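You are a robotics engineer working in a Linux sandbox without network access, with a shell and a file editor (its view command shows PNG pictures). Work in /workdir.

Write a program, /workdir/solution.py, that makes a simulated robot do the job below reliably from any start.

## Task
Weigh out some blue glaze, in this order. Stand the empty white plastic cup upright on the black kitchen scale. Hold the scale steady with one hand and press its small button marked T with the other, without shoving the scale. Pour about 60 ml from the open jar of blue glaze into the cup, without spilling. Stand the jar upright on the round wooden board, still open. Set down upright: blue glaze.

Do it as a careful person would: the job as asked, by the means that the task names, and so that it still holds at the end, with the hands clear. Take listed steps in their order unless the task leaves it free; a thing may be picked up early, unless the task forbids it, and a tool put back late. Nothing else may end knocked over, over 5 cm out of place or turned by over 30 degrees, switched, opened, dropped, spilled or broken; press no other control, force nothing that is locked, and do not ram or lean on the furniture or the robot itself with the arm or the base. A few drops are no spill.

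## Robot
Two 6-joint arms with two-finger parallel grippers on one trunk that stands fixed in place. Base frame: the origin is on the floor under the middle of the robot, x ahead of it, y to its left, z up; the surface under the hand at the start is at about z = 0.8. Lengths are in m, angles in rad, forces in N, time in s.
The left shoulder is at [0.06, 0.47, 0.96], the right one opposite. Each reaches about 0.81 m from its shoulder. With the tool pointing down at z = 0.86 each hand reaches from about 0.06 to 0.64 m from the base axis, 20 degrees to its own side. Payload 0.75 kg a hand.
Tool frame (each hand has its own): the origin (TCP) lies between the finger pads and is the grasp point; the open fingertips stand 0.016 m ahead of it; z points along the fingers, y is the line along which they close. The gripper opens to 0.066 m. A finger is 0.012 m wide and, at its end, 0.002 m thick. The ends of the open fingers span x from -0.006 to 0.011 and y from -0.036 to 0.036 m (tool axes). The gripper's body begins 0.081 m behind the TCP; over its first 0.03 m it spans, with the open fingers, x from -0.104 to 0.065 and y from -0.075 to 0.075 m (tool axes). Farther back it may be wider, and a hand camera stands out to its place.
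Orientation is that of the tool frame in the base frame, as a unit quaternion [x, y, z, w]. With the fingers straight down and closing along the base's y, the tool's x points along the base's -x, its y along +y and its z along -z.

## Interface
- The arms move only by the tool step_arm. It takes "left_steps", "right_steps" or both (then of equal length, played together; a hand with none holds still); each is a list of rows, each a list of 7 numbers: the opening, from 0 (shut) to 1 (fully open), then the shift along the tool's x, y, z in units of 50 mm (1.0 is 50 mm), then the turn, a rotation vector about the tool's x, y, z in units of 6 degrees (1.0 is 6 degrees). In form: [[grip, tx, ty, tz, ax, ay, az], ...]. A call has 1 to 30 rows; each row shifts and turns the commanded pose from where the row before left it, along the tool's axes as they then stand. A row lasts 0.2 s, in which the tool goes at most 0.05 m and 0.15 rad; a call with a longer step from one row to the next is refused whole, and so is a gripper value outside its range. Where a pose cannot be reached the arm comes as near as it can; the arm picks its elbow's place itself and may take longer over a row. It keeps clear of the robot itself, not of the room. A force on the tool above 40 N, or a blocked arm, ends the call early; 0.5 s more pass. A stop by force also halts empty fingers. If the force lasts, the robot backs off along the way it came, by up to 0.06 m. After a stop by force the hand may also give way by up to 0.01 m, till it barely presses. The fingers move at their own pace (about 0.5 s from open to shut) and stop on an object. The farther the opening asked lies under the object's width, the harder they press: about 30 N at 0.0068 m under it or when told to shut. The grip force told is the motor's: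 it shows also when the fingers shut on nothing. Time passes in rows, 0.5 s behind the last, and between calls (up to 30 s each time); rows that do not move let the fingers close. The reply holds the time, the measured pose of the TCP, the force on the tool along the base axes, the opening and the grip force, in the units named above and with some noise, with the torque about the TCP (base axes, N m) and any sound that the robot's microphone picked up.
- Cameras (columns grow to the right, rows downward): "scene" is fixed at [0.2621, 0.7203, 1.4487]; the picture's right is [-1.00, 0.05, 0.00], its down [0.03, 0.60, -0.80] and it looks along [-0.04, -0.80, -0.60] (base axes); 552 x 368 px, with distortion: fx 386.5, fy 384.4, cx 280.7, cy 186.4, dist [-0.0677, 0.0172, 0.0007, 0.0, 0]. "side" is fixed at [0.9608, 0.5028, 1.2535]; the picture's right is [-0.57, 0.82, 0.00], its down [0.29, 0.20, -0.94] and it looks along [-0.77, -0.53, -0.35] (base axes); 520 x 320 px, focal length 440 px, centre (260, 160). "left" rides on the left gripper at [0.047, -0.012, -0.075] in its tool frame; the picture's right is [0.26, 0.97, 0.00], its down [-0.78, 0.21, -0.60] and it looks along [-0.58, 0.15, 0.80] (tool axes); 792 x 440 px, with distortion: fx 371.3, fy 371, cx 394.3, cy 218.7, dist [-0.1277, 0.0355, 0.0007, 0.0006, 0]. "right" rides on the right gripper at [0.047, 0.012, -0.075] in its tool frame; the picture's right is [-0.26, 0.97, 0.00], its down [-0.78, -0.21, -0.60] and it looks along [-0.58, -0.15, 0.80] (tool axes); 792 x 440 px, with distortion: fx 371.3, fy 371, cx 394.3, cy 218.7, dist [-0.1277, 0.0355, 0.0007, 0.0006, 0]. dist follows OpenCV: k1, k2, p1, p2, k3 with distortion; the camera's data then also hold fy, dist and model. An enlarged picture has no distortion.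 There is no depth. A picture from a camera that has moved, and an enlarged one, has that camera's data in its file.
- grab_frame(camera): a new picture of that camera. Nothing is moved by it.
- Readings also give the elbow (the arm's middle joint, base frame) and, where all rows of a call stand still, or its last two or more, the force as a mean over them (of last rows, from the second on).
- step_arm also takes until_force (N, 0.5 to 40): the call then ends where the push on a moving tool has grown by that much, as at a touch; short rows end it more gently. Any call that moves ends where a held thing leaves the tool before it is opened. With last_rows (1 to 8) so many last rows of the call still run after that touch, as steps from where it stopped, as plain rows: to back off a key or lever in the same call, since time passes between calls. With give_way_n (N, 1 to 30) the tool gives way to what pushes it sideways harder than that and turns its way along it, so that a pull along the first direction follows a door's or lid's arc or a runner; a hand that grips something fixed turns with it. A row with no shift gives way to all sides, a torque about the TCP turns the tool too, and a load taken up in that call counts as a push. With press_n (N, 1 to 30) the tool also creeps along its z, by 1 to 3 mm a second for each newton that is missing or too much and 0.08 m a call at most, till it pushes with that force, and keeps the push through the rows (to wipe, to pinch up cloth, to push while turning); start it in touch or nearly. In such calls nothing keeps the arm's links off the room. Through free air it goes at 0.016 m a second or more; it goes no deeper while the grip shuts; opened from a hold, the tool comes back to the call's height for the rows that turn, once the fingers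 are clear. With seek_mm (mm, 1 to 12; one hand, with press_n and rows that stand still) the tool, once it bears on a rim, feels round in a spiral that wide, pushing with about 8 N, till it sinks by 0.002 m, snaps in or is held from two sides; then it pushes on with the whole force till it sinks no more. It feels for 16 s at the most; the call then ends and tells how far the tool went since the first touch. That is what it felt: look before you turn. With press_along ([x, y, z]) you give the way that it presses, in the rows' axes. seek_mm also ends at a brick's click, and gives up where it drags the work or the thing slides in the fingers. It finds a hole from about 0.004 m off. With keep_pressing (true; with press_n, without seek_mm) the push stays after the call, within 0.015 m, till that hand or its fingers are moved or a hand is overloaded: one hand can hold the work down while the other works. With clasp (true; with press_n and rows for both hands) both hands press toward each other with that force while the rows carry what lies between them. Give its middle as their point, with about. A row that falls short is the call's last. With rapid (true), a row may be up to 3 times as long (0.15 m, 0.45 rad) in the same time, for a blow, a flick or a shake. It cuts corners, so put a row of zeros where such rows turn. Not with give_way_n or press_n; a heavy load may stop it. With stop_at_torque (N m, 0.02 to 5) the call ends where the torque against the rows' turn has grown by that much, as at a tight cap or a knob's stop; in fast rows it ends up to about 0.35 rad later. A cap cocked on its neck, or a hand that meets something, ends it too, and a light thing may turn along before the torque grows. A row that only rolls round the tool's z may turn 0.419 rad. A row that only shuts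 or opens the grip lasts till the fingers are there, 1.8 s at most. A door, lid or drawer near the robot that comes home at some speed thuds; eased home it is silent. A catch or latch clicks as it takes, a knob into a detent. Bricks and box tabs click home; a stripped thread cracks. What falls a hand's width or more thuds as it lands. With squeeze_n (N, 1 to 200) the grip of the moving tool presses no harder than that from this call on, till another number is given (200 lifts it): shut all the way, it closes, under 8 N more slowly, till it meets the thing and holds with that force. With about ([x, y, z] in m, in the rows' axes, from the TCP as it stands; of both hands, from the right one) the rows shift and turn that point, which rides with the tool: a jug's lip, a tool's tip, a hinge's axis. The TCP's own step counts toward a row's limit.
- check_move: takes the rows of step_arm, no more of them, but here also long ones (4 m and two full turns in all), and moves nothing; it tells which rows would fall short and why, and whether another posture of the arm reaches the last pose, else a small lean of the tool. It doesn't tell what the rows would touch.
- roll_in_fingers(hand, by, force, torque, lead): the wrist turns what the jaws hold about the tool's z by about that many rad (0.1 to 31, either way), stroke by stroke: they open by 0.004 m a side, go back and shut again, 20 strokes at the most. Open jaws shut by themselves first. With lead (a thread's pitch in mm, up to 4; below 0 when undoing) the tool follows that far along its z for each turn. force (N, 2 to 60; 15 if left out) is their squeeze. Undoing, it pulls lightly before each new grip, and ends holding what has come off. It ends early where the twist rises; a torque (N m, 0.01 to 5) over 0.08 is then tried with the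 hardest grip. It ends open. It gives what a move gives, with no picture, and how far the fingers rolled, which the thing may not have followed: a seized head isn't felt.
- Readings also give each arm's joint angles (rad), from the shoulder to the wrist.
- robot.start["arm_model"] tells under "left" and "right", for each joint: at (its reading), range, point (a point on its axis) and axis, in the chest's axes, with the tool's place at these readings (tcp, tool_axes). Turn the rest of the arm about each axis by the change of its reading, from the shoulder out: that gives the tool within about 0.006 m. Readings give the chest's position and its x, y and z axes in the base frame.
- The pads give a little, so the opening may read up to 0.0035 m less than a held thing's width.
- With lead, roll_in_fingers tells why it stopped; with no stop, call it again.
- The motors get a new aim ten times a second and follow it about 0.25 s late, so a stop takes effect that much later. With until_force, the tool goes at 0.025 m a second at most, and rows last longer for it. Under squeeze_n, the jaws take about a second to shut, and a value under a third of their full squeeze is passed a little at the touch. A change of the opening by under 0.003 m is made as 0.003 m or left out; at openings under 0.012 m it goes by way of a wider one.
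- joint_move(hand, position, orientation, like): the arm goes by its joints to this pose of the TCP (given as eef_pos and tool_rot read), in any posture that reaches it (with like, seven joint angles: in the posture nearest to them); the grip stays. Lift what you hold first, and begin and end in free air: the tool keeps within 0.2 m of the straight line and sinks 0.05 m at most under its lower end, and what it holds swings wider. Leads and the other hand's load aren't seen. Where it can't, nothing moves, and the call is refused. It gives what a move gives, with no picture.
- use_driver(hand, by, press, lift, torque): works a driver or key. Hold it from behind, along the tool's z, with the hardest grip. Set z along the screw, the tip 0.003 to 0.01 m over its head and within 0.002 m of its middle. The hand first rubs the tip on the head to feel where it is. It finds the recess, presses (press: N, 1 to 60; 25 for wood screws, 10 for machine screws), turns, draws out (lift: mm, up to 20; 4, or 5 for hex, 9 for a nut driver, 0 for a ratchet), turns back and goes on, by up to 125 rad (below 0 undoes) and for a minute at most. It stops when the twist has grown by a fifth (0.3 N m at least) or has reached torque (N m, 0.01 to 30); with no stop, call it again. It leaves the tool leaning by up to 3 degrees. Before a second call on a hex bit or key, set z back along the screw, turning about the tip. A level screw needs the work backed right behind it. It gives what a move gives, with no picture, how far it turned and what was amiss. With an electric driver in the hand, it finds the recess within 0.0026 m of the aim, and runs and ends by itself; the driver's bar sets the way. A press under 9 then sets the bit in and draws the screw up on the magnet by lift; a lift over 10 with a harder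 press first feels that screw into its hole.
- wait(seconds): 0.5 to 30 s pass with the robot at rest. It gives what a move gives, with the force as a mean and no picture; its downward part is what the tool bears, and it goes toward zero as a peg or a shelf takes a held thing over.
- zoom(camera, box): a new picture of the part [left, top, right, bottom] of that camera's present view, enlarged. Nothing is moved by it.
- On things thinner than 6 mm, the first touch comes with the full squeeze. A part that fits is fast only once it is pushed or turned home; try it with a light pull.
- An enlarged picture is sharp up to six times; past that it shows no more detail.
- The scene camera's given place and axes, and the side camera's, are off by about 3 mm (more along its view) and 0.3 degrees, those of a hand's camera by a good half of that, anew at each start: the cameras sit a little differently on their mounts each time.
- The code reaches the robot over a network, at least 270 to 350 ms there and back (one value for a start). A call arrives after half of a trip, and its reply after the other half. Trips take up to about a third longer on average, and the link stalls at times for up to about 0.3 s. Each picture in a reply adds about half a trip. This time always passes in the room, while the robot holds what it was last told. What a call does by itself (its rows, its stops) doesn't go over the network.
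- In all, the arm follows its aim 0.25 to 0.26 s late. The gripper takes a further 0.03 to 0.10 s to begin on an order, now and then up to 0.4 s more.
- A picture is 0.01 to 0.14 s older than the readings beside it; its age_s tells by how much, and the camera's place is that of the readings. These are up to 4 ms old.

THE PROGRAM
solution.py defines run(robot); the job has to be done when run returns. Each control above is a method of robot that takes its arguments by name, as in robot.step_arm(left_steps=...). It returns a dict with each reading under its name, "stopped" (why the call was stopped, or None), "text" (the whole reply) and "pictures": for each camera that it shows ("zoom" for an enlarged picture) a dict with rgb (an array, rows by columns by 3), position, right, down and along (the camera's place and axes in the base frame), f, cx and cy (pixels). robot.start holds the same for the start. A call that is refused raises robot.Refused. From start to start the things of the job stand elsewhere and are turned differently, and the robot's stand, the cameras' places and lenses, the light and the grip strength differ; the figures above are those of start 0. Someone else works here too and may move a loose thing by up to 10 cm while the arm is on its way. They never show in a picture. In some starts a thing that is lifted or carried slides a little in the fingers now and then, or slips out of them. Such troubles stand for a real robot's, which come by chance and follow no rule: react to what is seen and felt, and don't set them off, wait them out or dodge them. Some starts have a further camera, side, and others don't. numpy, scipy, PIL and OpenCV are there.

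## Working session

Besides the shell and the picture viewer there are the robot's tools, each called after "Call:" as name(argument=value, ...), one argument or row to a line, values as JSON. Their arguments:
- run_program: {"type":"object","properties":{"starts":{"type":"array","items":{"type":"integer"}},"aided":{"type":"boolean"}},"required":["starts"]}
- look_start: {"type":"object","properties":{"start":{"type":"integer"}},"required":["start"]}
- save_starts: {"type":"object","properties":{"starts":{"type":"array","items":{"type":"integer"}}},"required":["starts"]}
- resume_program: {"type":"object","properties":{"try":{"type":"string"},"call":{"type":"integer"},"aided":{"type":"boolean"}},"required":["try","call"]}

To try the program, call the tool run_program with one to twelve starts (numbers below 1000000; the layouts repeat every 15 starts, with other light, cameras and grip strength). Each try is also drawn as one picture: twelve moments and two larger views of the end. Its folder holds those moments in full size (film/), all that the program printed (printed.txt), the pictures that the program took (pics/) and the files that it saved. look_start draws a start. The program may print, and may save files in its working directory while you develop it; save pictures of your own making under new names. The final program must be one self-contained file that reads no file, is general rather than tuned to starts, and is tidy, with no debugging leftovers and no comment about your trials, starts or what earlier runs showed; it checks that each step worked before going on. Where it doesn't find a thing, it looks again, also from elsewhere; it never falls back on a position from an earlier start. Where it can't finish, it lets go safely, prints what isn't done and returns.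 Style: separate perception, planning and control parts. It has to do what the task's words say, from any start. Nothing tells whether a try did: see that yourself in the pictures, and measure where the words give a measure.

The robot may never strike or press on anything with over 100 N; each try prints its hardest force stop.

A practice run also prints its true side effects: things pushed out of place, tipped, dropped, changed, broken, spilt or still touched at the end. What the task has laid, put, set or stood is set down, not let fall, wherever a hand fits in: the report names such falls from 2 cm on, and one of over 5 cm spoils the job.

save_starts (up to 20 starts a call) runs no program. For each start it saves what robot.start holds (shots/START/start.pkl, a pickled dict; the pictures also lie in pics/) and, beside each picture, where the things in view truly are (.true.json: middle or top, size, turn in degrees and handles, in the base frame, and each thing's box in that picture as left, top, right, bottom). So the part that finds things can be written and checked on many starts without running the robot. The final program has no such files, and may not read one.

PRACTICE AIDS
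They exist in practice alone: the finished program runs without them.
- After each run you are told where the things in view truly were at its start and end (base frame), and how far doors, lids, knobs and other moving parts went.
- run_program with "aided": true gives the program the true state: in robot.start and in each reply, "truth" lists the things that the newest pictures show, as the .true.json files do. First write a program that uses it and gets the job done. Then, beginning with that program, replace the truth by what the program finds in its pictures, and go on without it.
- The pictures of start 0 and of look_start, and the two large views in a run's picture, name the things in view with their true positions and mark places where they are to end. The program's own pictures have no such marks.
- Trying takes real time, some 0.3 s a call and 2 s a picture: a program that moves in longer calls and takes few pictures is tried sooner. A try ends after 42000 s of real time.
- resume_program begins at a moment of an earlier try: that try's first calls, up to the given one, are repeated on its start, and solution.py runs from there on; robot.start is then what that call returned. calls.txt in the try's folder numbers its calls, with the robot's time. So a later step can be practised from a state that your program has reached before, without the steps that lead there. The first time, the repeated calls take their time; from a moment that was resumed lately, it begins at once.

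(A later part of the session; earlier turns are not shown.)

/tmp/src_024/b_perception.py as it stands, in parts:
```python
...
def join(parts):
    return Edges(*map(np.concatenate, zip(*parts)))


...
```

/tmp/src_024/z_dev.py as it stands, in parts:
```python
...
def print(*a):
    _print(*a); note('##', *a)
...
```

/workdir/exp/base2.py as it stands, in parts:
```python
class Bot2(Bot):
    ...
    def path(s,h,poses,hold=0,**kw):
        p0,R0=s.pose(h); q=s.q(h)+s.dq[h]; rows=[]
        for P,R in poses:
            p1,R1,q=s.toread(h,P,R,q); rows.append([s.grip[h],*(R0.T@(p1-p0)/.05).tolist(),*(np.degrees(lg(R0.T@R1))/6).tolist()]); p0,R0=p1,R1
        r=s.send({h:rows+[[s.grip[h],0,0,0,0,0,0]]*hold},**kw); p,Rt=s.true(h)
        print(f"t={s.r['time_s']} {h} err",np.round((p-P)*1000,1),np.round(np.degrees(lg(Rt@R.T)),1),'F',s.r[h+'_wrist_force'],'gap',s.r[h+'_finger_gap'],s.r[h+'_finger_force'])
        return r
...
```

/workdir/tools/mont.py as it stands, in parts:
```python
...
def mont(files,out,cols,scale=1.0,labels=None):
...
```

```bash
cd /workdir && sed -n 1,22p runs/025_start123459/out.txt | cut -c1-150; ls runs/024_start61730/pics | head -5; ls runs/024_start61730/film; python3 - <<'E'
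L=[l.split() for l in open('/workdir/runs/024_start61730/calls.txt')]
print(set(len(l) for l in L))
print(' '.join((f'{l[0]}@{float(l[1]):.0f}:' if i%10==0 else '')+l[3][0] for i,l in enumerate(L)))
E
ls runs/024_start61730/pics | grep png | tr '\n' ' ' | sed 's/.png//g' | cut -c1-2200
```

```text
[1 t=0.0] guesses scene scale (602 508 818) (594 524 818) (338 44 818) (338 44 818) (594 524 818) (602 508 818) (554 60 818) (554 60 818) cpu 5.0
[2 t=0.0] observe sceneZ scale 0.56(260 463 0)
[3 t=0.0] guesses scene board (330 -316 808) (362 -316 808) (610 -204 808)
[4 t=0.0] observe sceneZ board 0.82(5 -5 0)
[5 t=0.0] guesses scene cup (310 225 875) (605 483 893) (365 40 875) (400 -260 883) cpu 2.0
[6 t=0.0] observe sceneZ cup 0.55(6 -7 -0)
[7 t=0.0] guesses scene jar (245 -130 883) (365 -505 883) cpu 3.1
[8 t=0.0] observe sceneZ jar 0.78(5 -5 0)
[9 t=18.5] move right (240 -360 1080) lean 0 err (-0 -3 1) q (31 -28 113 0 95 -4)
[9 t=18.5] viewpoint 
[10 t=24.3] move left (593 481 1026) lean 31 err (-2 -0 -5) q (12 25 67 -30 76 -84)
[10 t=24.3] grip left 0.066 -> 0.066
[11 t=24.3] observe left scale! -0.01(259 464 0)
[12 t=24.3] observe sceneZ scale 0.56(259 464 0)
[12 t=24.3] viewpoint 
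[13 t=28.4] move left (531 457 1009) lean 43 err (1 2 -4) q (8 2 109 -38 37 -71)
[13 t=28.4] grip left 0.066 -> 0.066
[14 t=28.4] observe left scale! 0.00(259 464 0)
[15 t=28.4] observe sceneZ scale 0.56(259 464 0)
[15 t=28.4] viewpoint 
[17 t=41.7] move left (499 592 1079) lean 25 err (2 1 -0) q (7 8 80 21 77 95)
[17 t=41.7] grip left 0.066 -> 0.066
000_left.json
000_left.png
000_right.json
000_right.png
000_scene.json
00_0s.png
01_8s.png
02_32s.png
03_66s.png
04_100s.png
05_129s.png
06_162s.png
07_208s.png
08_261s.png
09_350s.png
10_436s.png
11_522s.png
{4}
1@0:g z g z g z z z g z 11@20:s s s s g s g s s g 21@59:s g s s s g s s g s 31@87:g s s g z z s z s s 41@113:g s s s g z z g z z 51@123:s s s z z z g z z s 61@133:z z s g z z s s s g 71@145:z z s s s z z z s z 81@157:z s g z z s s s g z 91@168:z s s s z z z s z z 101@183:s g z z s s s g z z 111@193:s g z z s s s z z s 121@209:z z s s s s s s z s 131@220:s s g z z s z z s s 141@242:s g s s s g s g s g 151@259:s s s s s s s g s s 161@270:s s s s s s s s z z 171@288:z z z z s s z s s g 181@308:s s s g s s s g s s 191@322:s z z z z s s z g g 201@338:s s z z s s z s g z 211@360:s s g z s s s g z z 221@369:g s s s z z s z z z 231@388:s s g s g s g s s s 241@405:z z z s z g s g g s 251@427:g g s z g s z g s z 261@437:g s z g s z g s z g 271@447:s z g s z g s z g s 281@456:z g s w z g s w z g 291@468:s w z g s w z s z s 301@488:z s s z g z s s s s 311@508:s s s g z s s s g z 321@518:z s
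000_left 000_right 000_scene 000_side 001_scene 002_zoom 004_scene 005_zoom 006_scene 007_zoom 008_zoom 009_zoom 010_scene 011_zoom 019_left 022_left 027_left 030_left 035_right 040_right 042_right 047_right 048_zoom 049_zoom 052_zoom 055_left 060_left 061_zoom 062_zoom 063_left 064_zoom 065_zoom 070_zoom 071_zoom 072_zoom 073_left 074_zoom 076_zoom 078_zoom 079_zoom 082_left 083_zoom 084_zoom 088_left 089_zoom 090_zoom 095_zoom 096_zoom 097_zoom 100_zoom 101_zoom 103_left 104_zoom 106_zoom 110_left 111_zoom 112_zoom 117_zoom 118_zoom 119_zoom 121_zoom 122_zoom 125_left 126_zoom 127_zoom 131_left 132_zoom 133_zoom 136_left 137_zoom 138_zoom 142_zoom 143_zoom 146_zoom 147_zoom 154_zoom 159_left 160_zoom 161_zoom 163_zoom 164_zoom 169_right 174_left 176_right 178_left 187_left 199_zoom 200_zoom 201_zoom 202_zoom 203_zoom 204_zoom 208_zoom 211_right 216_right 220_right 224_zoom 225_zoom 226_zoom 227_zoom 231_zoom 232_left 233_right 236_zoom 237_zoom 241_zoom 243_right 244_zoom 247_right 248_zoom 252_right 253_zoom 254_zoom 256_right 260_zoom 261_zoom 263_zoom 264_zoom 265_zoom 269_right 271_right 273_right 277_zoom 278_zoom 279_zoom 282_zoom 283_left 285_left 286_left 288_left 289_left 291_zoom 292_left 294_zoom 295_left 298_zoom 299_left 301_zoom 302_left 304_zoom 305_left 307_zoom 308_left 310_zoom 311_left 313_zoom 314_left 316_zoom 317_left 319_zoom 320_left 324_zoom 325_left 328_zoom 329_left 332_zoom 333_left 336_zoom 338_zoom 341_zoom 344_zoom 345_right 346_zoom 354_right 355_zoom 360_right 361_zoom 362_zoom 
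```

View /workdir/runs/024_start61730/film.png

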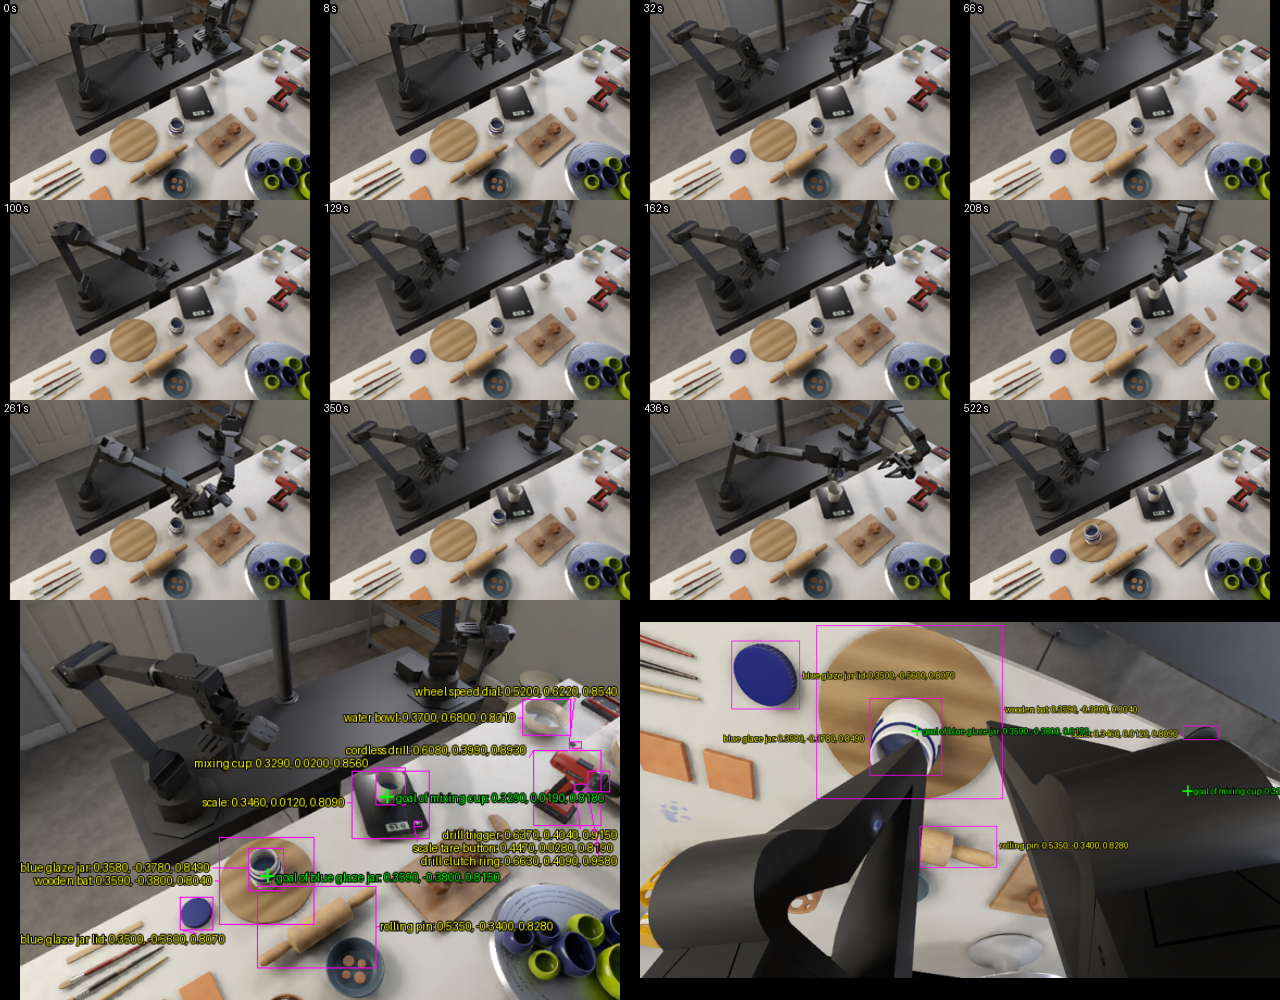

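```bash
cd /workdir && cat > tools/pics.py <<'E'
"""pics.py RUN numbers cols scale: saved pictures of a run"""
import sys,glob,cv2; sys.path.insert(0,'/workdir/tools'); from mont import mont
d=glob.glob(f'/workdir/runs/{sys.argv[1]}*')[0]; ims=[];tags=[]
for n in sys.argv[2].split(','):
    for f in sorted(glob.glob(f'{d}/pics/{int(n):03d}_*.png')):
        i=cv2.imread(f); ims.append(cv2.resize(i,(round(i.shape[1]*440/i.shape[0]),440))); tags.append(f.split('/')[-1][:-4])
mont(ims,'/workdir/view/a.png',int(sys.argv[3]),float(sys.argv[4]),tags)
E
python3 tools/pics.py 024_start61730 52,55,60,61,62,63,70,73,82,88,103,110 3 0.65
```

```text
(no output)
```

View /workdir/view/a.png

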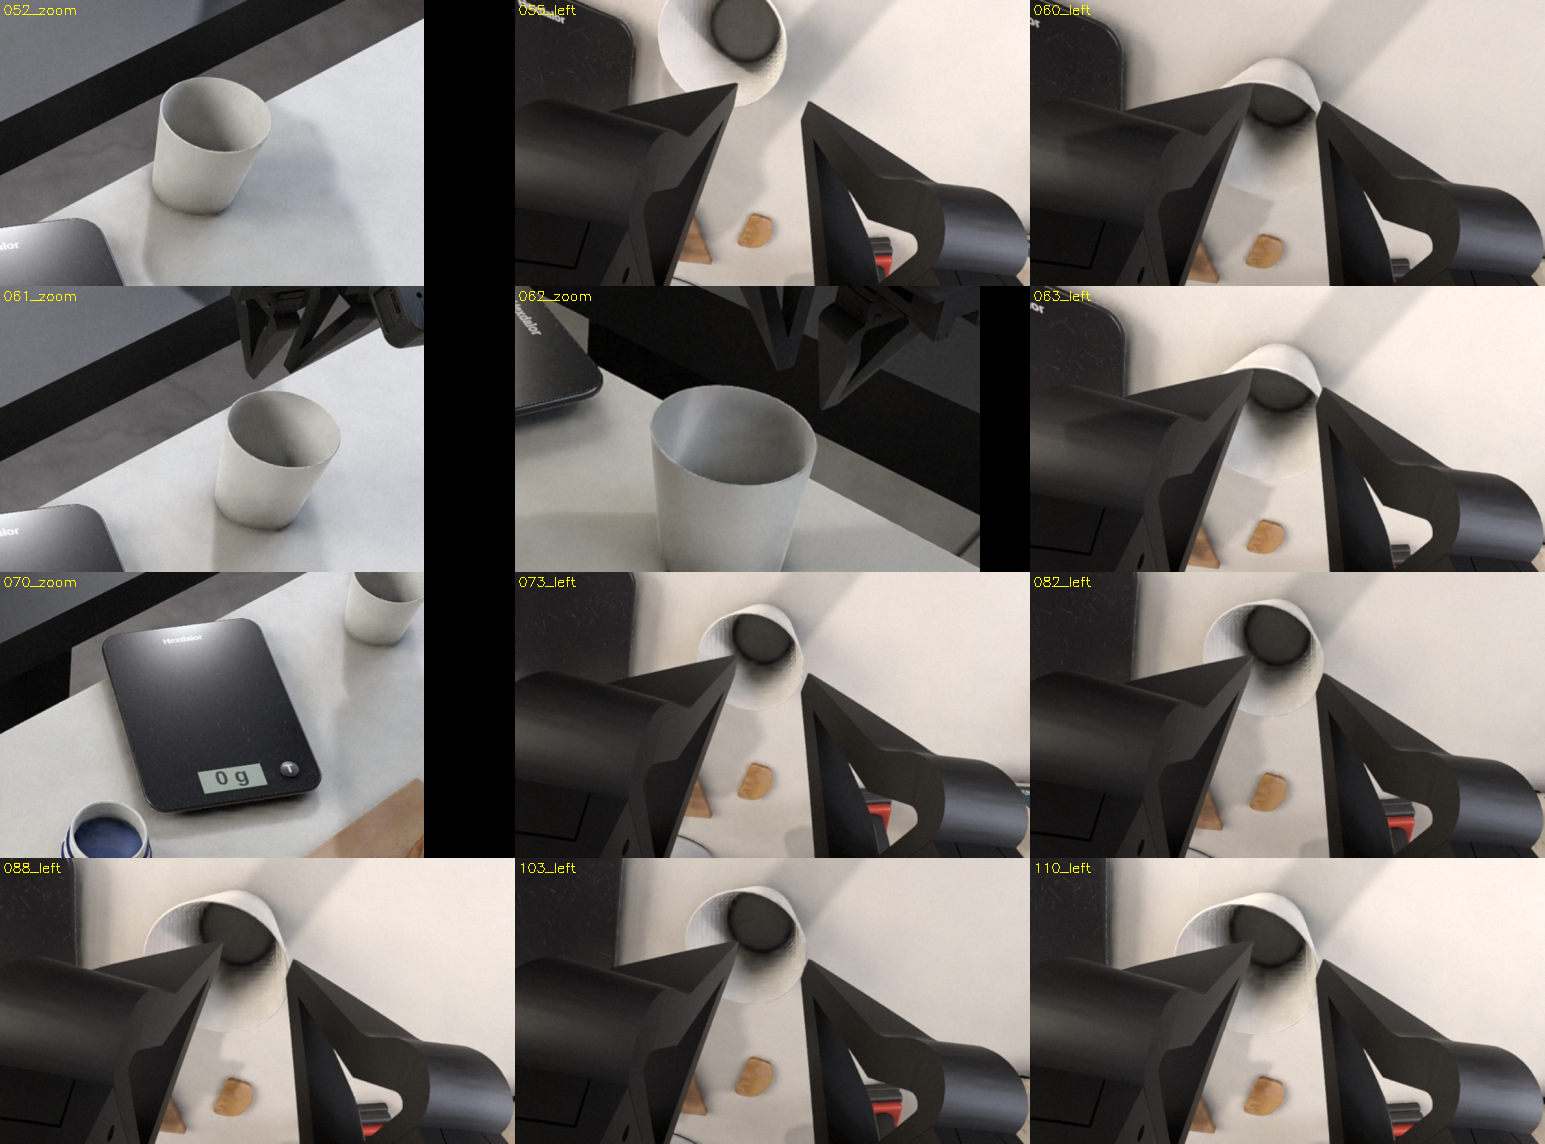

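```bash
cd /workdir; wc -l src/*.py; cat src/a_geometry.py src/c_planning.py
```

```text
  313 src/a_geometry.py
  605 src/b_perception.py
  260 src/c_planning.py
  127 src/d_control.py
  350 src/e_job.py
   85 src/z_dev.py
 1740 total
"""Weigh out glaze with a two-armed robot.

The cup goes on the scale, the scale is steadied and tared, 60 ml are poured while the
display is read, and the jar is stood on the round board.

Parts: geometry, known shapes, kinematics, perception, planning, control, the job.
Poses are 4 x 4 matrices in the base frame; most functions take stacks of them.
"""
import itertools
from collections import namedtuple

import cv2
import numpy as np
from scipy.ndimage import map_coordinates
from scipy.spatial.transform import Rotation


class Trouble(Exception):
    """A step of the job did not work; it may be tried again."""


class NoWay(Trouble):
    """The planner has found no safe pose or way."""


# ======================================================================================
# Geometry
# ======================================================================================

UP = np.array([0.0, 0.0, 1.0])
DEG = np.pi / 180
NO_SPHERES = np.zeros((0, 4))


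def unit(vectors):
    return vectors / (np.linalg.norm(vectors, axis=-1, keepdims=True) + 1e-12)


def heading(angle):
    """Level unit vector at this azimuth."""
    return np.stack([np.cos(angle), np.sin(angle), np.zeros_like(angle)], axis=-1)


def frame(shift=(0, 0, 0), turn=(0, 0, 0)):
    """Pose from a position and a rotation vector."""
    shift, turn = np.broadcast_arrays(np.asarray(shift, float), np.asarray(turn, float))
    pose = np.zeros(shift.shape[:-1] + (4, 4))
    matrices = Rotation.from_rotvec(turn.reshape(-1, 3).copy()).as_matrix()
    pose[..., :3, :3] = matrices.reshape(turn.shape + (3,))
    pose[..., :3, 3] = shift
    pose[..., 3, 3] = 1
    return pose


def frame_of(origin, axes):
    """Pose from a position and its three axes."""
    pose = frame(origin)
    pose[:3, :3] = Rotation.from_matrix(np.transpose(axes)).as_matrix()
    return pose


def spin(axis, angle):
    """Turn about the x (0), y (1) or z (2) axis."""
    return frame(turn=np.multiply.outer(angle, np.eye(3)[axis]))


def place(pose):
    return pose[..., :3, 3]


def turn_of(pose):
    return Rotation.from_matrix(pose[..., :3, :3]).as_rotvec()


def tilt_of(pose):
    return np.arccos(np.clip(pose[..., 2, 2], -1, 1))


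def raised(pose, height):
    return frame(np.multiply.outer(height, UP)) @ pose


def carry(pose, points):
    """Points (n x 3) of a frame, in the frame's parent."""
    return points @ np.swapaxes(pose[..., :3, :3], -1, -2) + place(pose)[..., None, :]


def blend(first, last, shares):
    """Poses on the straight way from one pose to another."""
    turns = np.outer(shares, turn_of(np.linalg.inv(first) @ last))
    poses = first @ frame(turn=turns)
    poses[:, :3, 3] = place(first) + np.outer(shares, place(last) - place(first))
    return poses


def grid(*ranges):
    """All combinations of the values, one flat array for each range."""
    return [values.ravel() for values in np.meshgrid(*ranges, indexing="ij")]


def all_round(count):
    return np.arange(count) * 2 * np.pi / count


def ring(radius, height, count=60):
    return radius * heading(all_round(count)) + height * UP


def rounded_rectangle(width, length, corner, height):
    arcs = []
    for quarter, (x, y) in enumerate([(1, 1), (-1, 1), (-1, -1), (1, -1)]):
        middle = [x * (width / 2 - corner), y * (length / 2 - corner), height]
        arcs.append(middle + corner * heading((quarter + np.linspace(0, 1, 6)) * np.pi / 2))
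    return np.vstack(arcs)


def with_radius(centres, radius):
    """Spheres as rows of x, y, z and radius."""
    radii = np.broadcast_to(radius, centres.shape[:-1])
    return np.concatenate([centres, radii[..., None]], axis=-1)


def grown(spheres, margin):
    return spheres + [0, 0, 0, margin]


def apart(spheres, others):
    """Least distance between two sets of spheres."""
    ours, theirs = spheres[..., :, None, :], others[..., None, :, :]
    distances = np.linalg.norm(ours[..., :3] - theirs[..., :3], axis=-1)
    return (distances - ours[..., 3] - theirs[..., 3]).min((-2, -1), initial=np.inf)


def hidden(eye, targets, spheres):
    """Which of the targets lie behind one of the spheres."""
    rays = targets - eye[..., None, :]
    ranges = np.linalg.norm(rays, axis=-1, keepdims=True)
    centres = spheres[..., :3] - eye[..., None, :]
    along = unit(rays) @ np.swapaxes(centres, -1, -2)
    spare = (centres ** 2).sum(-1) - spheres[..., 3] ** 2
    return ((along > 0) & (along < ranges) & (along ** 2 > spare[..., None, :])).any(-1)


# ======================================================================================
# Known shapes. A thing's frame lies in the middle of its top, z up.
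# ======================================================================================

TABLE = 0.8
WORK_AREA = np.array([[0.17, -0.58], [0.58, 0.50]])

# The glaze weighs about a gram a millilitre.
TARGET_GRAMS, TOLERANCE_GRAMS = 60, 6

# hull: points round the outside; colour: powers of red, green and blue that bring it out;
# faintest: least relative contrast of its edges; radius, rim: a vessel's widest and its rim's.
Shape = namedtuple("Shape", "height hull colour faintest radius rim", defaults=[None, None])
SCALE_TOP = rounded_rectangle(0.17, 0.22, 0.018, -0.0005)
SHAPES = {
    "scale": Shape(height=0.018, colour=(0.3, 0.5, 0.2), faintest=0.08,
                   hull=np.vstack([SCALE_TOP, SCALE_TOP - 0.0045 * UP])),
    "board": Shape(height=0.008, colour=(-0.7, 0.0, 1.0), faintest=0.05,
                   hull=np.vstack([ring(0.1145, -0.001), ring(0.1145, -0.007)])),
    "cup": Shape(height=0.075, colour=(0.3, 0.5, 0.2), faintest=0.03, radius=0.040, rim=0.0385,
                 hull=np.vstack([ring(0.0395, 0), ring(0.031, -0.074)])),
    "jar": Shape(height=0.083, colour=(0.7, 0.3, 0.0), faintest=0.08, radius=0.038, rim=0.0305,
                 hull=np.vstack([ring(0.032, 0), ring(0.038, -0.025), ring(0.038, -0.079)])),
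}
VESSELS = ("cup", "jar")

# What a vessel is stood on, and the middle of the room that there is for it.
SUPPORTS = {"scale": np.array([0.0, 0.018, 0.0]), "board": np.zeros(3)}

# Places on the scale. Only the strip beside the display can be pressed without being weighed.
DISPLAY = np.array([0.0, -0.087, 0.0])
DISPLAY_SIZE = np.array([0.0607, 0.025])
BUTTON = np.array([0.055, -0.087, 0.003])
STEADY_SPOT = np.array([-0.062, -0.090, 0.0])
DISPLAY_OUTLINE = rounded_rectangle(*DISPLAY_SIZE, 0.0002, 0.0) + DISPLAY

# The display's digits, in cells of 1.5 mm.
DIGITS = """
........ ....-... ...--... ...-.... ........ ........ ...--... .------. ...--... ...--...
.-+##+-. ..+##-.. .-####-. .-###+-. ...-##-. .######. .-####-. +######- .+####-. .-###+-.
.+#++#+. .####-.. -##--##. -##-+##. ...+##+. -#+----. .+#--##. -----##- -#+--##. -##-+#+.
-#+..+#- -+.+#-.. -+-..+#- -+-..##. ..-#+#+. -#+..... -#+..-.. ....-#+. -#+..+#- +#+..+#-
-#+..+#- ...+#-.. .....##. ....-#+. ..#+-#-. -#+++-.. +#----.. ....+#.. -#+.-##. +#-..+#-
-#-..+#- ...+#-.. ....+#+. ..-##+-. .++.-#-. -#####+. +#+###+. ...-#-.. .-####-. -#+..##-
-#-..+#- ...+#-.. ..-+#+.. ..-+##-. -#-.-#-. -+-..+#- +#+.-##- ...##... -##-+#+. .+#####-
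-#-..+#- ...+#-.. .-##-... .....+#- ##+-+#+- .....+#- +#-..+#- ..-#+... +#-..+#- ..-+-+#-
-#+..+#. ...+#-.. .##-.... ++-..+#- +######+ -+-..+#- -#+..+#- ..+#-... +#-..+#- .--..+#.
.+#--#+. .--##+-- +##++++- -#+-+##. ....-#-. -#+-+##. .##--##. ..##.... -#+--##- -##-+#+.
.-+##+.. -######- +######- .+####-. ....-#-. .+###+-. .-+##+-. ..#+.... .+####-. .-###+..
...--... ........ ........ ...--... ........ ....-... ........ ........ ....-... ...-....
"""
DIGIT_CELL, DIGIT_PITCH, NUMBER_MIDDLE = 0.0015, 0.012, np.array([-0.0096, 0.0022, 0.0])

# The hand as spheres in the tool frame; a finger's y counts from its pad.
FULL_GAP = 0.066
FINGERTIP = np.array([0.0025, 0.0, 0.018])
FINGER = np.array([(7, 1, 13, 5), (-2, 4, 10, 6), (5, 5, 3, 9), (3, 9, -7, 12), (0, 15, -18, 17),
                   (1, 15, -26, 18), (-11, 10, -43, 15), (22, 13, -51, 10), (17, 22, -55, 14),
                   (11, 10, -70, 19)]) / 1000
PALM = np.array([(0, -58, -93, 26), (0, -20, -93, 26), (0, 20, -93, 26), (0, 58, -93, 26),
                 (-82, 0, -112, 32), (-45, 0, -120, 24), (0, 0, -130, 36), (0, 0, -165, 35),
                 (52, 0, -86, 24)]) / 1000
FINGER_SPHERES = 2 * len(FINGER)
CAMERA_SPHERE = FINGER_SPHERES + len(PALM) - 1


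def standing(name, position, yaw=0.0, floor=TABLE):
    """Pose of a thing that stands upright on a surface."""
    top = [position[0], position[1], floor + SHAPES[name].height]
    return frame(top, np.multiply.outer(yaw, UP))


def lies_over(name, pose, point):
    """Whether a point is over the top of the scale or the board."""
    x, y, _ = carry(np.linalg.inv(pose), point[None])[0]
    outline = cv2.convexHull(np.float32(SHAPES[name].hull[:, :2]))
    return cv2.pointPolygonTest(outline, (float(x), float(y)), False) > 0


def foot_of(name, pose):
    return carry(pose, -SHAPES[name].height * UP[None])[..., 0, :]


def vessel_spheres(name, pose):
    """Three rings of spheres that fill a vessel."""
    depths = np.linspace(0.014, SHAPES[name].height - 0.014, 3)
    centres = np.vstack([ring(SHAPES[name].radius - 0.018, -depth, 6) for depth in depths])
    return with_radius(carry(pose, centres), 0.021)


# ======================================================================================
# Kinematics
# ======================================================================================

SIDES = ("left", "right")
OTHER = {"left": "right", "right": "left"}
JOINTS = [0, 1, 3, 4, 5, 6]


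class Kinematics:
    """A six-joint arm with a ball wrist, elbow up."""

    def __init__(self, start, side):
        model = start["arm_model"][side]
        chest = frame_of(start["chest position"], start["chest axes"])
        points = carry(chest, np.array(model["point"])[JOINTS])
        mirrored = np.sign(model["axis"][0][2])
        self.signs = np.array([mirrored, 1, 1, mirrored, 1, mirrored])
        angles = self.from_readings(model["at"])
        self.limits = np.sort(self.signs[:, None] * np.array(model["range"])[JOINTS])
        self.shoulder = points[1]
        upper, fore = points[2] - points[1], points[4] - points[2]
        self.upper, self.fore = np.linalg.norm(upper), np.linalg.norm(fore)
        azimuth = np.arctan2(*(upper + fore)[1::-1])
        upper_lean, fore_lean = (np.arctan2(v @ heading(azimuth), v[2]) for v in (upper, fore))
        self.zero = np.zeros(6)
        self.zero[:3] = angles[:3] - [azimuth, upper_lean, fore_lean - upper_lean]
        self.flange = np.eye(4)
        tool = chest @ frame_of(model["tcp"], model["tool_axes"])
        self.flange = np.linalg.inv(self.pose(angles)) @ tool

    def from_readings(self, readings):
        """The six joint angles, counted the same way round for both arms."""
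        return self.signs * np.array(readings)[JOINTS]

    def bend(self, angles):
        """How far the elbow is from being stretched."""
        return angles[..., 2] - self.zero[2]

    def _forearm(self, angles):
        """The elbow's place, and the frame at the wrist whose x runs along the forearm."""
        base, lean, bend = np.moveaxis(angles - self.zero, -1, 0)[:3]
        upper = spin(2, base) @ spin(1, lean - np.pi / 2)
        elbow = self.shoulder + self.upper * upper[..., :3, 0]
        wrist = upper @ spin(1, bend)
        wrist[..., :3, 3] = elbow + self.fore * wrist[..., :3, 0]
        return elbow, wrist

    def pose(self, angles):
        roll, pitch, twist = np.moveaxis(angles, -1, 0)[3:]
        wrist = self._forearm(angles)[1]
        return wrist @ spin(0, roll) @ spin(1, pitch) @ spin(0, twist) @ self.flange

    def solve(self, poses):
        """Joint angles for tool poses; the arm is stretched toward what is out of reach."""
        wrist = poses @ np.linalg.inv(self.flange)
        reach = place(wrist) - self.shoulder
        length = np.minimum(np.linalg.norm(reach, axis=-1), self.upper + self.fore)
        cosine = (length ** 2 - self.upper ** 2 - self.fore ** 2) / (2 * self.upper * self.fore)
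        bend = np.arccos(np.clip(cosine, -1, 1))
        back = np.arctan2(self.fore * np.sin(bend), self.upper + self.fore * np.cos(bend))
        angles = np.zeros(bend.shape + (6,)) + self.zero
        angles[..., 0] += np.arctan2(reach[..., 1], reach[..., 0])
        angles[..., 1] += np.arctan2(np.hypot(reach[..., 0], reach[..., 1]), reach[..., 2]) - back
        angles[..., 2] += bend
        hand = np.swapaxes(self._forearm(angles)[1], -1, -2)[..., :3, :3] @ wrist[..., :3, :3]
        angles[..., 3] = np.arctan2(hand[..., 1, 0], -hand[..., 2, 0])
        angles[..., 4] = np.arccos(np.clip(hand[..., 0, 0], -1, 1))
        angles[..., 5] = np.arctan2(hand[..., 0, 1], hand[..., 0, 2])
        return angles

    def spheres(self, angles, gap):
        """Fingers, palm, forearm and upper arm as spheres."""
        finger = FINGER + [0, gap / 2, 0, 0]
        hand = np.vstack([finger, finger * [1, -1, 1, 1], PALM])
        elbow, wrist = self._forearm(angles)
        links = [place(wrist) + share * (elbow - place(wrist)) for share in np.linspace(0, 1, 8)]
        links += [elbow + share * (self.shoulder - elbow) for share in np.linspace(0.2, 1, 5)]
        centres = np.concatenate([carry(self.pose(angles), hand[:, :3]), np.stack(links, -2)], -2)
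        return with_radius(centres, np.r_[hand[:, 3], np.full(len(links), 0.038)])


# ======================================================================================
# Planning
# ======================================================================================

UPSIDE_DOWN = spin(0, np.pi)
HOVER = 0.07
PINCH_GAP = 0.03


def pinch(name, flipped, lean):
    """The tool's pose in a vessel's frame when it pinches the wall at -x, across from the lip."""
    inward = {"cup": -6 * DEG, "jar": 12 * DEG}[name]
    return (frame([-SHAPES[name].rim, 0, -0.002]) @ spin(1, inward) @ spin(0, lean)
            @ spin(2, np.pi / 2 + np.pi * flipped) @ UPSIDE_DOWN @ frame([-0.004, 0, 0]))


def pouring(cup, azimuth, tilt):
    """The jar's pose when it leans this way with its lip as low over the cup as is safe.

    The lip is held past the cup's middle, as a thin stream clings to the jar's neck.
    """
    jar, spare, ahead = SHAPES["jar"], 0.009, 0.006
    bulge, to_rim = jar.radius - jar.rim, SHAPES["cup"].radius + ahead
    wall_clear = (bulge + spare + to_rim * np.cos(tilt)) / np.maximum(np.sin(tilt), 0.1)
    foot_clear = jar.height * np.cos(tilt) + bulge * np.sin(tilt) + 0.015
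    height = np.maximum(np.minimum(wall_clear, foot_clear), 0.032)
    lip = place(cup) + np.multiply.outer(height, UP) + ahead * heading(azimuth)
    return frame(lip) @ spin(2, azimuth) @ spin(1, tilt) @ frame([-jar.rim, 0, 0])


def from_above(poses):
    """Each pose, after the one that hovers over it."""
    return np.stack([raised(poses, HOVER), poses], axis=-3)


def barrier(distance, tight):
    """A cost that is 1 where a distance is tight, and grows steeply below that."""
    return (tight / np.maximum(distance, tight / 30)) ** 2


def travel(angles, others):
    """The cost of going from one posture to another."""
    return 0.08 * np.abs(angles - others).max(-1)


def cheapest(costs, what, limit=6):
    if not costs.min() < limit:
        raise NoWay(f"found no safe way to {what}")
    return np.unravel_index(costs.argmin(), costs.shape)


class Planner:
    """Chooses poses and ways that keep within the joints' range and clear of everything."""

    POUR_TILTS = np.array([0, 20, 30, 45, 60, 78]) * DEG
    AZIMUTHS = all_round(24)
    # Other things lie at the back of the table: distances ahead, and the heights to keep there.
    SKYLINE = [0.44, 0.54, 0.6], TABLE + np.array([0.04, 0.1, 0.2])

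    def __init__(self, arms, eyes):
        self.arms, self.eyes, self.tracker = arms, eyes, eyes.tracker

    # ---- costs

    def _obstacles(self, side, ignore=()):
        """The trunk, the other arm and the vessels that this hand does not hold, as spheres."""
        trunk = with_radius(np.outer(np.linspace(TABLE, 1.4, 9), UP), 0.06)
        other_arm = grown(self.tracker.spheres(OTHER[side]), 0.012)
        vessels = self.tracker.vessels([*ignore, self.tracker.held_by(side)])
        return np.vstack([trunk, other_arm, vessels])

    def _strain(self, side, angles, gap, obstacles, load=None):
        """How awkward postures are; a load is given as spheres in the tool frame."""
        kinematics = self.arms[side].kinematics
        low, high = kinematics.limits.T
        bends = np.minimum(kinematics.bend(angles) - 0.4, angles[..., 4] - 0.05)
        room = np.minimum(np.minimum(angles - low, high - angles).min(-1), bends)
        spheres = kinematics.spheres(angles, gap)
        x, _, z, radius = np.moveaxis(spheres[..., FINGER_SPHERES:, :], -1, 0)
        intrusion = (np.interp(x + radius, *self.SKYLINE) - z + radius).max(-1).clip(0)
        if load is not None:
            carried = with_radius(carry(kinematics.pose(angles), load[:, :3]), load[:, 3])
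            spheres = np.concatenate([spheres, carried], axis=-2)
        return (barrier(room, 0.1) + barrier(apart(spheres, obstacles), 0.007)
                + barrier((z - radius).min(-1) - TABLE - 0.02, 0.01) + 12 * intrusion)

    def _rate(self, side, poses, gap, obstacles):
        """First joint angles and cost of each row of poses that a hand is to go through."""
        angles = self.arms[side].kinematics.solve(poses)
        jumps = np.abs(np.diff(angles, axis=-2)).max((-2, -1), initial=0)
        costs = self._strain(side, angles, gap, obstacles).max(-1) + barrier(2 - jumps, 0.4)
        return angles[..., 0, :], costs

    # ---- ways

    def _empty_ways(self, side, stops):
        """Ways by the joints, directly or by way of the resting posture."""
        kinematics = self.arms[side].kinematics
        start, lifted, over, goal = stops
        rise = kinematics.solve(blend(start, lifted, np.linspace(0, 1, 8)))
        sink = kinematics.solve(blend(over, goal, np.linspace(0, 1, 8)))
        rest = kinematics.solve(self.resting(side))
        for middle in ((rise[-1] + sink[0]) / 2, rest, np.r_[rest[:3], sink[0, 3:]]):
            yield np.vstack([rise, np.linspace(rise[-1], middle, 14),
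                             np.linspace(middle, sink[0], 14), sink])

    def _loaded_ways(self, side, name, stops):
        """Ways on which a held vessel stays upright, turning either way round."""
        start, lifted, over, goal = (stop @ self.tracker.in_hand(name) for stop in stops)
        shares = np.linspace(0, 1, 28)
        for extra in (0, 2 * np.pi, -2 * np.pi):
            poses = np.vstack([blend(start, lifted, np.linspace(0, 1, 8)),
                               blend(lifted, over, shares) @ spin(2, extra * shares),
                               blend(over, goal, np.linspace(0, 1, 8))])
            yield self.arms[side].kinematics.solve(poses @ self.tracker.grip_on(name))

    def route(self, side, goal):
        """Joint angles along a free way to a pose, no higher than need be."""
        start, name = self.tracker.tool(side), self.tracker.held_by(side)
        ways = []
        for level in TABLE + np.array([0.125, 0.16, 0.2, 0.25, 0.32]):
            lifted, over = (raised(pose, max(0, level - pose[2, 3])) for pose in (start, goal))
            stops = start, lifted, over, goal
            ways += self._loaded_ways(side, name, stops) if name else self._empty_ways(side, stops)
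        ways = np.array(ways)
        load = vessel_spheres(name, self.tracker.in_hand(name)) if name else None
        strain = self._strain(side, ways, self.arms[side].gap, self._obstacles(side), load)
        steps = np.abs(np.diff(ways, axis=1)).max(-1)
        heights = place(self.arms[side].kinematics.pose(ways))[..., 2]
        sag = (heights[:, [7, -8]].min(-1) - heights[:, 7:-7].min(-1) - 0.01).clip(0)
        costs = (strain.max(-1) - strain[:, [0, -1]].max(-1) + 0.1 * steps.sum(-1)
                 + 20 * sag + 20 * (steps.max(-1) > 0.5))
        return ways[cheapest(costs, f"move the {side} arm")]

    @staticmethod
    def resting(side):
        outward = 1 if side == "left" else -1
        return (frame([0.24, 0.36 * outward, TABLE + 0.28]) @ spin(2, np.pi - 0.6 * outward)
                @ UPSIDE_DOWN)

    # ---- looking

    def viewpoint(self, side, targets, seen_from=(), ignore=(), coming=NO_SPHERES):
        """A pose from which a hand's camera sees the targets, unlike the postures given.

        It keeps clear of the spheres that are coming, and looks past them.
        """
        azimuth, zenith, distance, roll, nod = grid(
            all_round(10), np.array([8, 25, 40, 52]) * DEG, [0.3, 0.38], all_round(8),
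            [0, 14 * DEG])
        cameras = (frame(targets.mean(0)) @ spin(2, azimuth) @ spin(1, zenith)
                   @ raised(UPSIDE_DOWN, distance) @ spin(2, roll) @ spin(0, -nod))
        poses = cameras @ np.linalg.inv(self.eyes.mounts[side])
        kinematics = self.arms[side].kinematics
        angles = kinematics.solve(poses)
        keep = ((poses[:, 2, 3] > TABLE + 0.16)
                & (self._strain(side, angles, FULL_GAP, NO_SPHERES) < 2))
        if not keep.any():
            raise NoWay(f"the {side} arm has no place to look from")
        cameras, poses, angles = cameras[keep], poses[keep], angles[keep]
        own = np.delete(kinematics.spheres(angles, FULL_GAP), CAMERA_SPHERE, axis=1)
        others = np.vstack([self._obstacles(side, ignore), coming])
        blockers = np.concatenate([own, np.tile(others, (len(own), 1, 1))], axis=1)
        seen = self.eyes.share_in_view(side, cameras, targets, grown(blockers, 0.004))
        costs = (self._strain(side, angles, FULL_GAP, grown(others, 0.015)) + 4 * (1 - seen)
                 + 0.6 * zenith[keep] ** 2 + travel(angles, self.tracker.angles(side)))
        for posture in seen_from:
            differences = (angles - posture) * [2, 2, 2, 2, 2, 0.7]
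            costs += 1.5 * np.exp(-(differences ** 2).sum(1) / 2)
        return poses[cheapest(costs, f"look with the {side} hand")]

    # ---- handling the vessels

    def _rate_spots(self, side, name, support, grip):
        """Poses of a vessel in the frame of the scale or the board; joint angles; costs."""
        shifts = SUPPORTS[support] + np.vstack([np.zeros(3), ring(0.03, 0, 8)])
        shift, yaw = grid(np.arange(len(shifts)), self.AZIMUTHS)
        spots = raised(frame(shifts[shift]) @ spin(2, yaw), SHAPES[name].height)
        vessels = self.tracker.thing(support) @ spots
        angles, costs = self._rate(side, from_above(vessels @ grip), PINCH_GAP,
                                   self._obstacles(side, [name]))
        room = apart(vessel_spheres(name, vessels), self.tracker.vessels([name]))
        return spots, angles, costs + barrier(room, 0.007) + 0.4 * (shift > 0)

    def _rate_pours(self, side, grip):
        azimuths, tilts = np.meshgrid(self.AZIMUTHS, self.POUR_TILTS, indexing="ij")
        jars = pouring(self.tracker.thing("cup"), azimuths, tilts)
        return self._rate(side, jars @ grip, 0.003, self._obstacles(side, ["jar"]))

    def grasp(self, name, support, to_pour):
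        """The hand, the turn of the vessel's frame and the grip that suit all that follows."""
        sides = [side for side in SIDES if not self.tracker.held_by(side)]
        grips = list(itertools.product(sides, (0, 1), np.array([0, 18, -18, 34, -34]) * DEG))
        costs = []
        for side, flipped, lean in grips:
            grip = pinch(name, flipped, lean)
            poses = from_above(self.tracker.thing(name) @ spin(2, self.AZIMUTHS) @ grip)
            angles, cost = self._rate(side, poses, PINCH_GAP, self._obstacles(side, [name]))
            cost += 3 * lean ** 2 + 0.5 * travel(angles, self.tracker.angles(side))
            if cost.min() < 6:
                stations = [self._rate_spots(side, name, support, grip)[1:]]
                stations += [self._rate_pours(side, grip)] if to_pour else []
                for later, later_cost in stations:
                    cost += (later_cost + travel(angles[:, None], later)).min(-1)
            costs.append(cost)
        which, azimuth = cheapest(np.array(costs), f"take the {name}", limit=9)
        side, flipped, lean = grips[which]
        return side, spin(2, self.AZIMUTHS[azimuth]), pinch(name, flipped, lean)

    def spot(self, name, support):
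        """Where in the support's frame the held vessel is best stood."""
        side = self.tracker.holder[name]
        spots, angles, costs = self._rate_spots(side, name, support, self.tracker.grip_on(name))
        costs += travel(angles, self.tracker.angles(side))
        return spots[cheapest(costs, f"set down the {name}")]

    def pour(self):
        """The best way to tip the held jar, and the spheres that it and its arm then sweep."""
        side, grip = self.tracker.holder["jar"], self.tracker.grip_on("jar")
        kinematics = self.arms[side].kinematics
        angles, costs = self._rate_pours(side, grip)
        azimuth = self.AZIMUTHS[cheapest(costs + travel(angles, self.tracker.angles(side)), "pour")]
        jars = pouring(self.tracker.thing("cup"), azimuth, self.POUR_TILTS)
        arm = kinematics.spheres(kinematics.solve(jars @ grip), 0.003)
        return azimuth, np.concatenate([arm, vessel_spheres("jar", jars)], axis=1).reshape(-1, 4)

    # ---- taring

    def _fingertip_options(self, side, spot, easy_lean):
        """The best poses, in the scale's frame, for shut fingers on a spot; costs; spheres."""
        scale, kinematics = self.tracker.thing("scale"), self.arms[side].kinematics
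        leans = np.vstack([np.zeros(3)] + [ring(lean * DEG, 0, 10) for lean in (13, 26, 39)])
        lean, yaw = grid(np.arange(len(leans)), all_round(12))
        local = frame(spot, leans[lean]) @ spin(2, yaw) @ UPSIDE_DOWN @ frame(-FINGERTIP)
        poses = from_above(scale @ local)
        angles, costs = self._rate(side, poses, 0, self.tracker.vessels())
        near = raised(scale @ local, 0.025)
        fingers = kinematics.spheres(kinematics.solve(near), 0)[:, :FINGER_SPHERES]
        display = carry(scale, DISPLAY + ring(0.015, 0, 12))
        seen = self.eyes.share_in_view(side, near @ self.eyes.mounts[side], display, fingers)
        costs += (0.4 * (leans[lean] ** 2).sum(-1) / easy_lean ** 2 + 0.5 * (1 - seen)
                  + 0.5 * travel(angles, self.tracker.angles(side)))
        best = np.argsort(costs)[:120]
        spheres = kinematics.spheres(kinematics.solve(poses[best]), 0)
        hand_and_forearm = spheres[..., FINGER_SPHERES - 1:-5, :].reshape(len(best), -1, 4)
        return local[best], costs[best], hand_and_forearm

    def tare(self):
        """The hand that steadies the scale, and in the scale's frame its pose and the other's."""
        options, costs = [], []
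        for side in SIDES:
            holds, hold_costs, holders = self._fingertip_options(side, STEADY_SPOT, 35 * DEG)
            presses, press_costs, pressers = self._fingertip_options(OTHER[side], BUTTON, 22 * DEG)
            gaps = np.array([apart(holder, pressers) for holder in holders])
            options.append((holds, presses))
            costs.append(hold_costs[:, None] + press_costs + barrier(gaps, 0.018))
        which, hold, press = cheapest(np.array(costs), "reach the scale with both hands", limit=9)
        return SIDES[which], options[which][0][hold], options[which][1][press]
```

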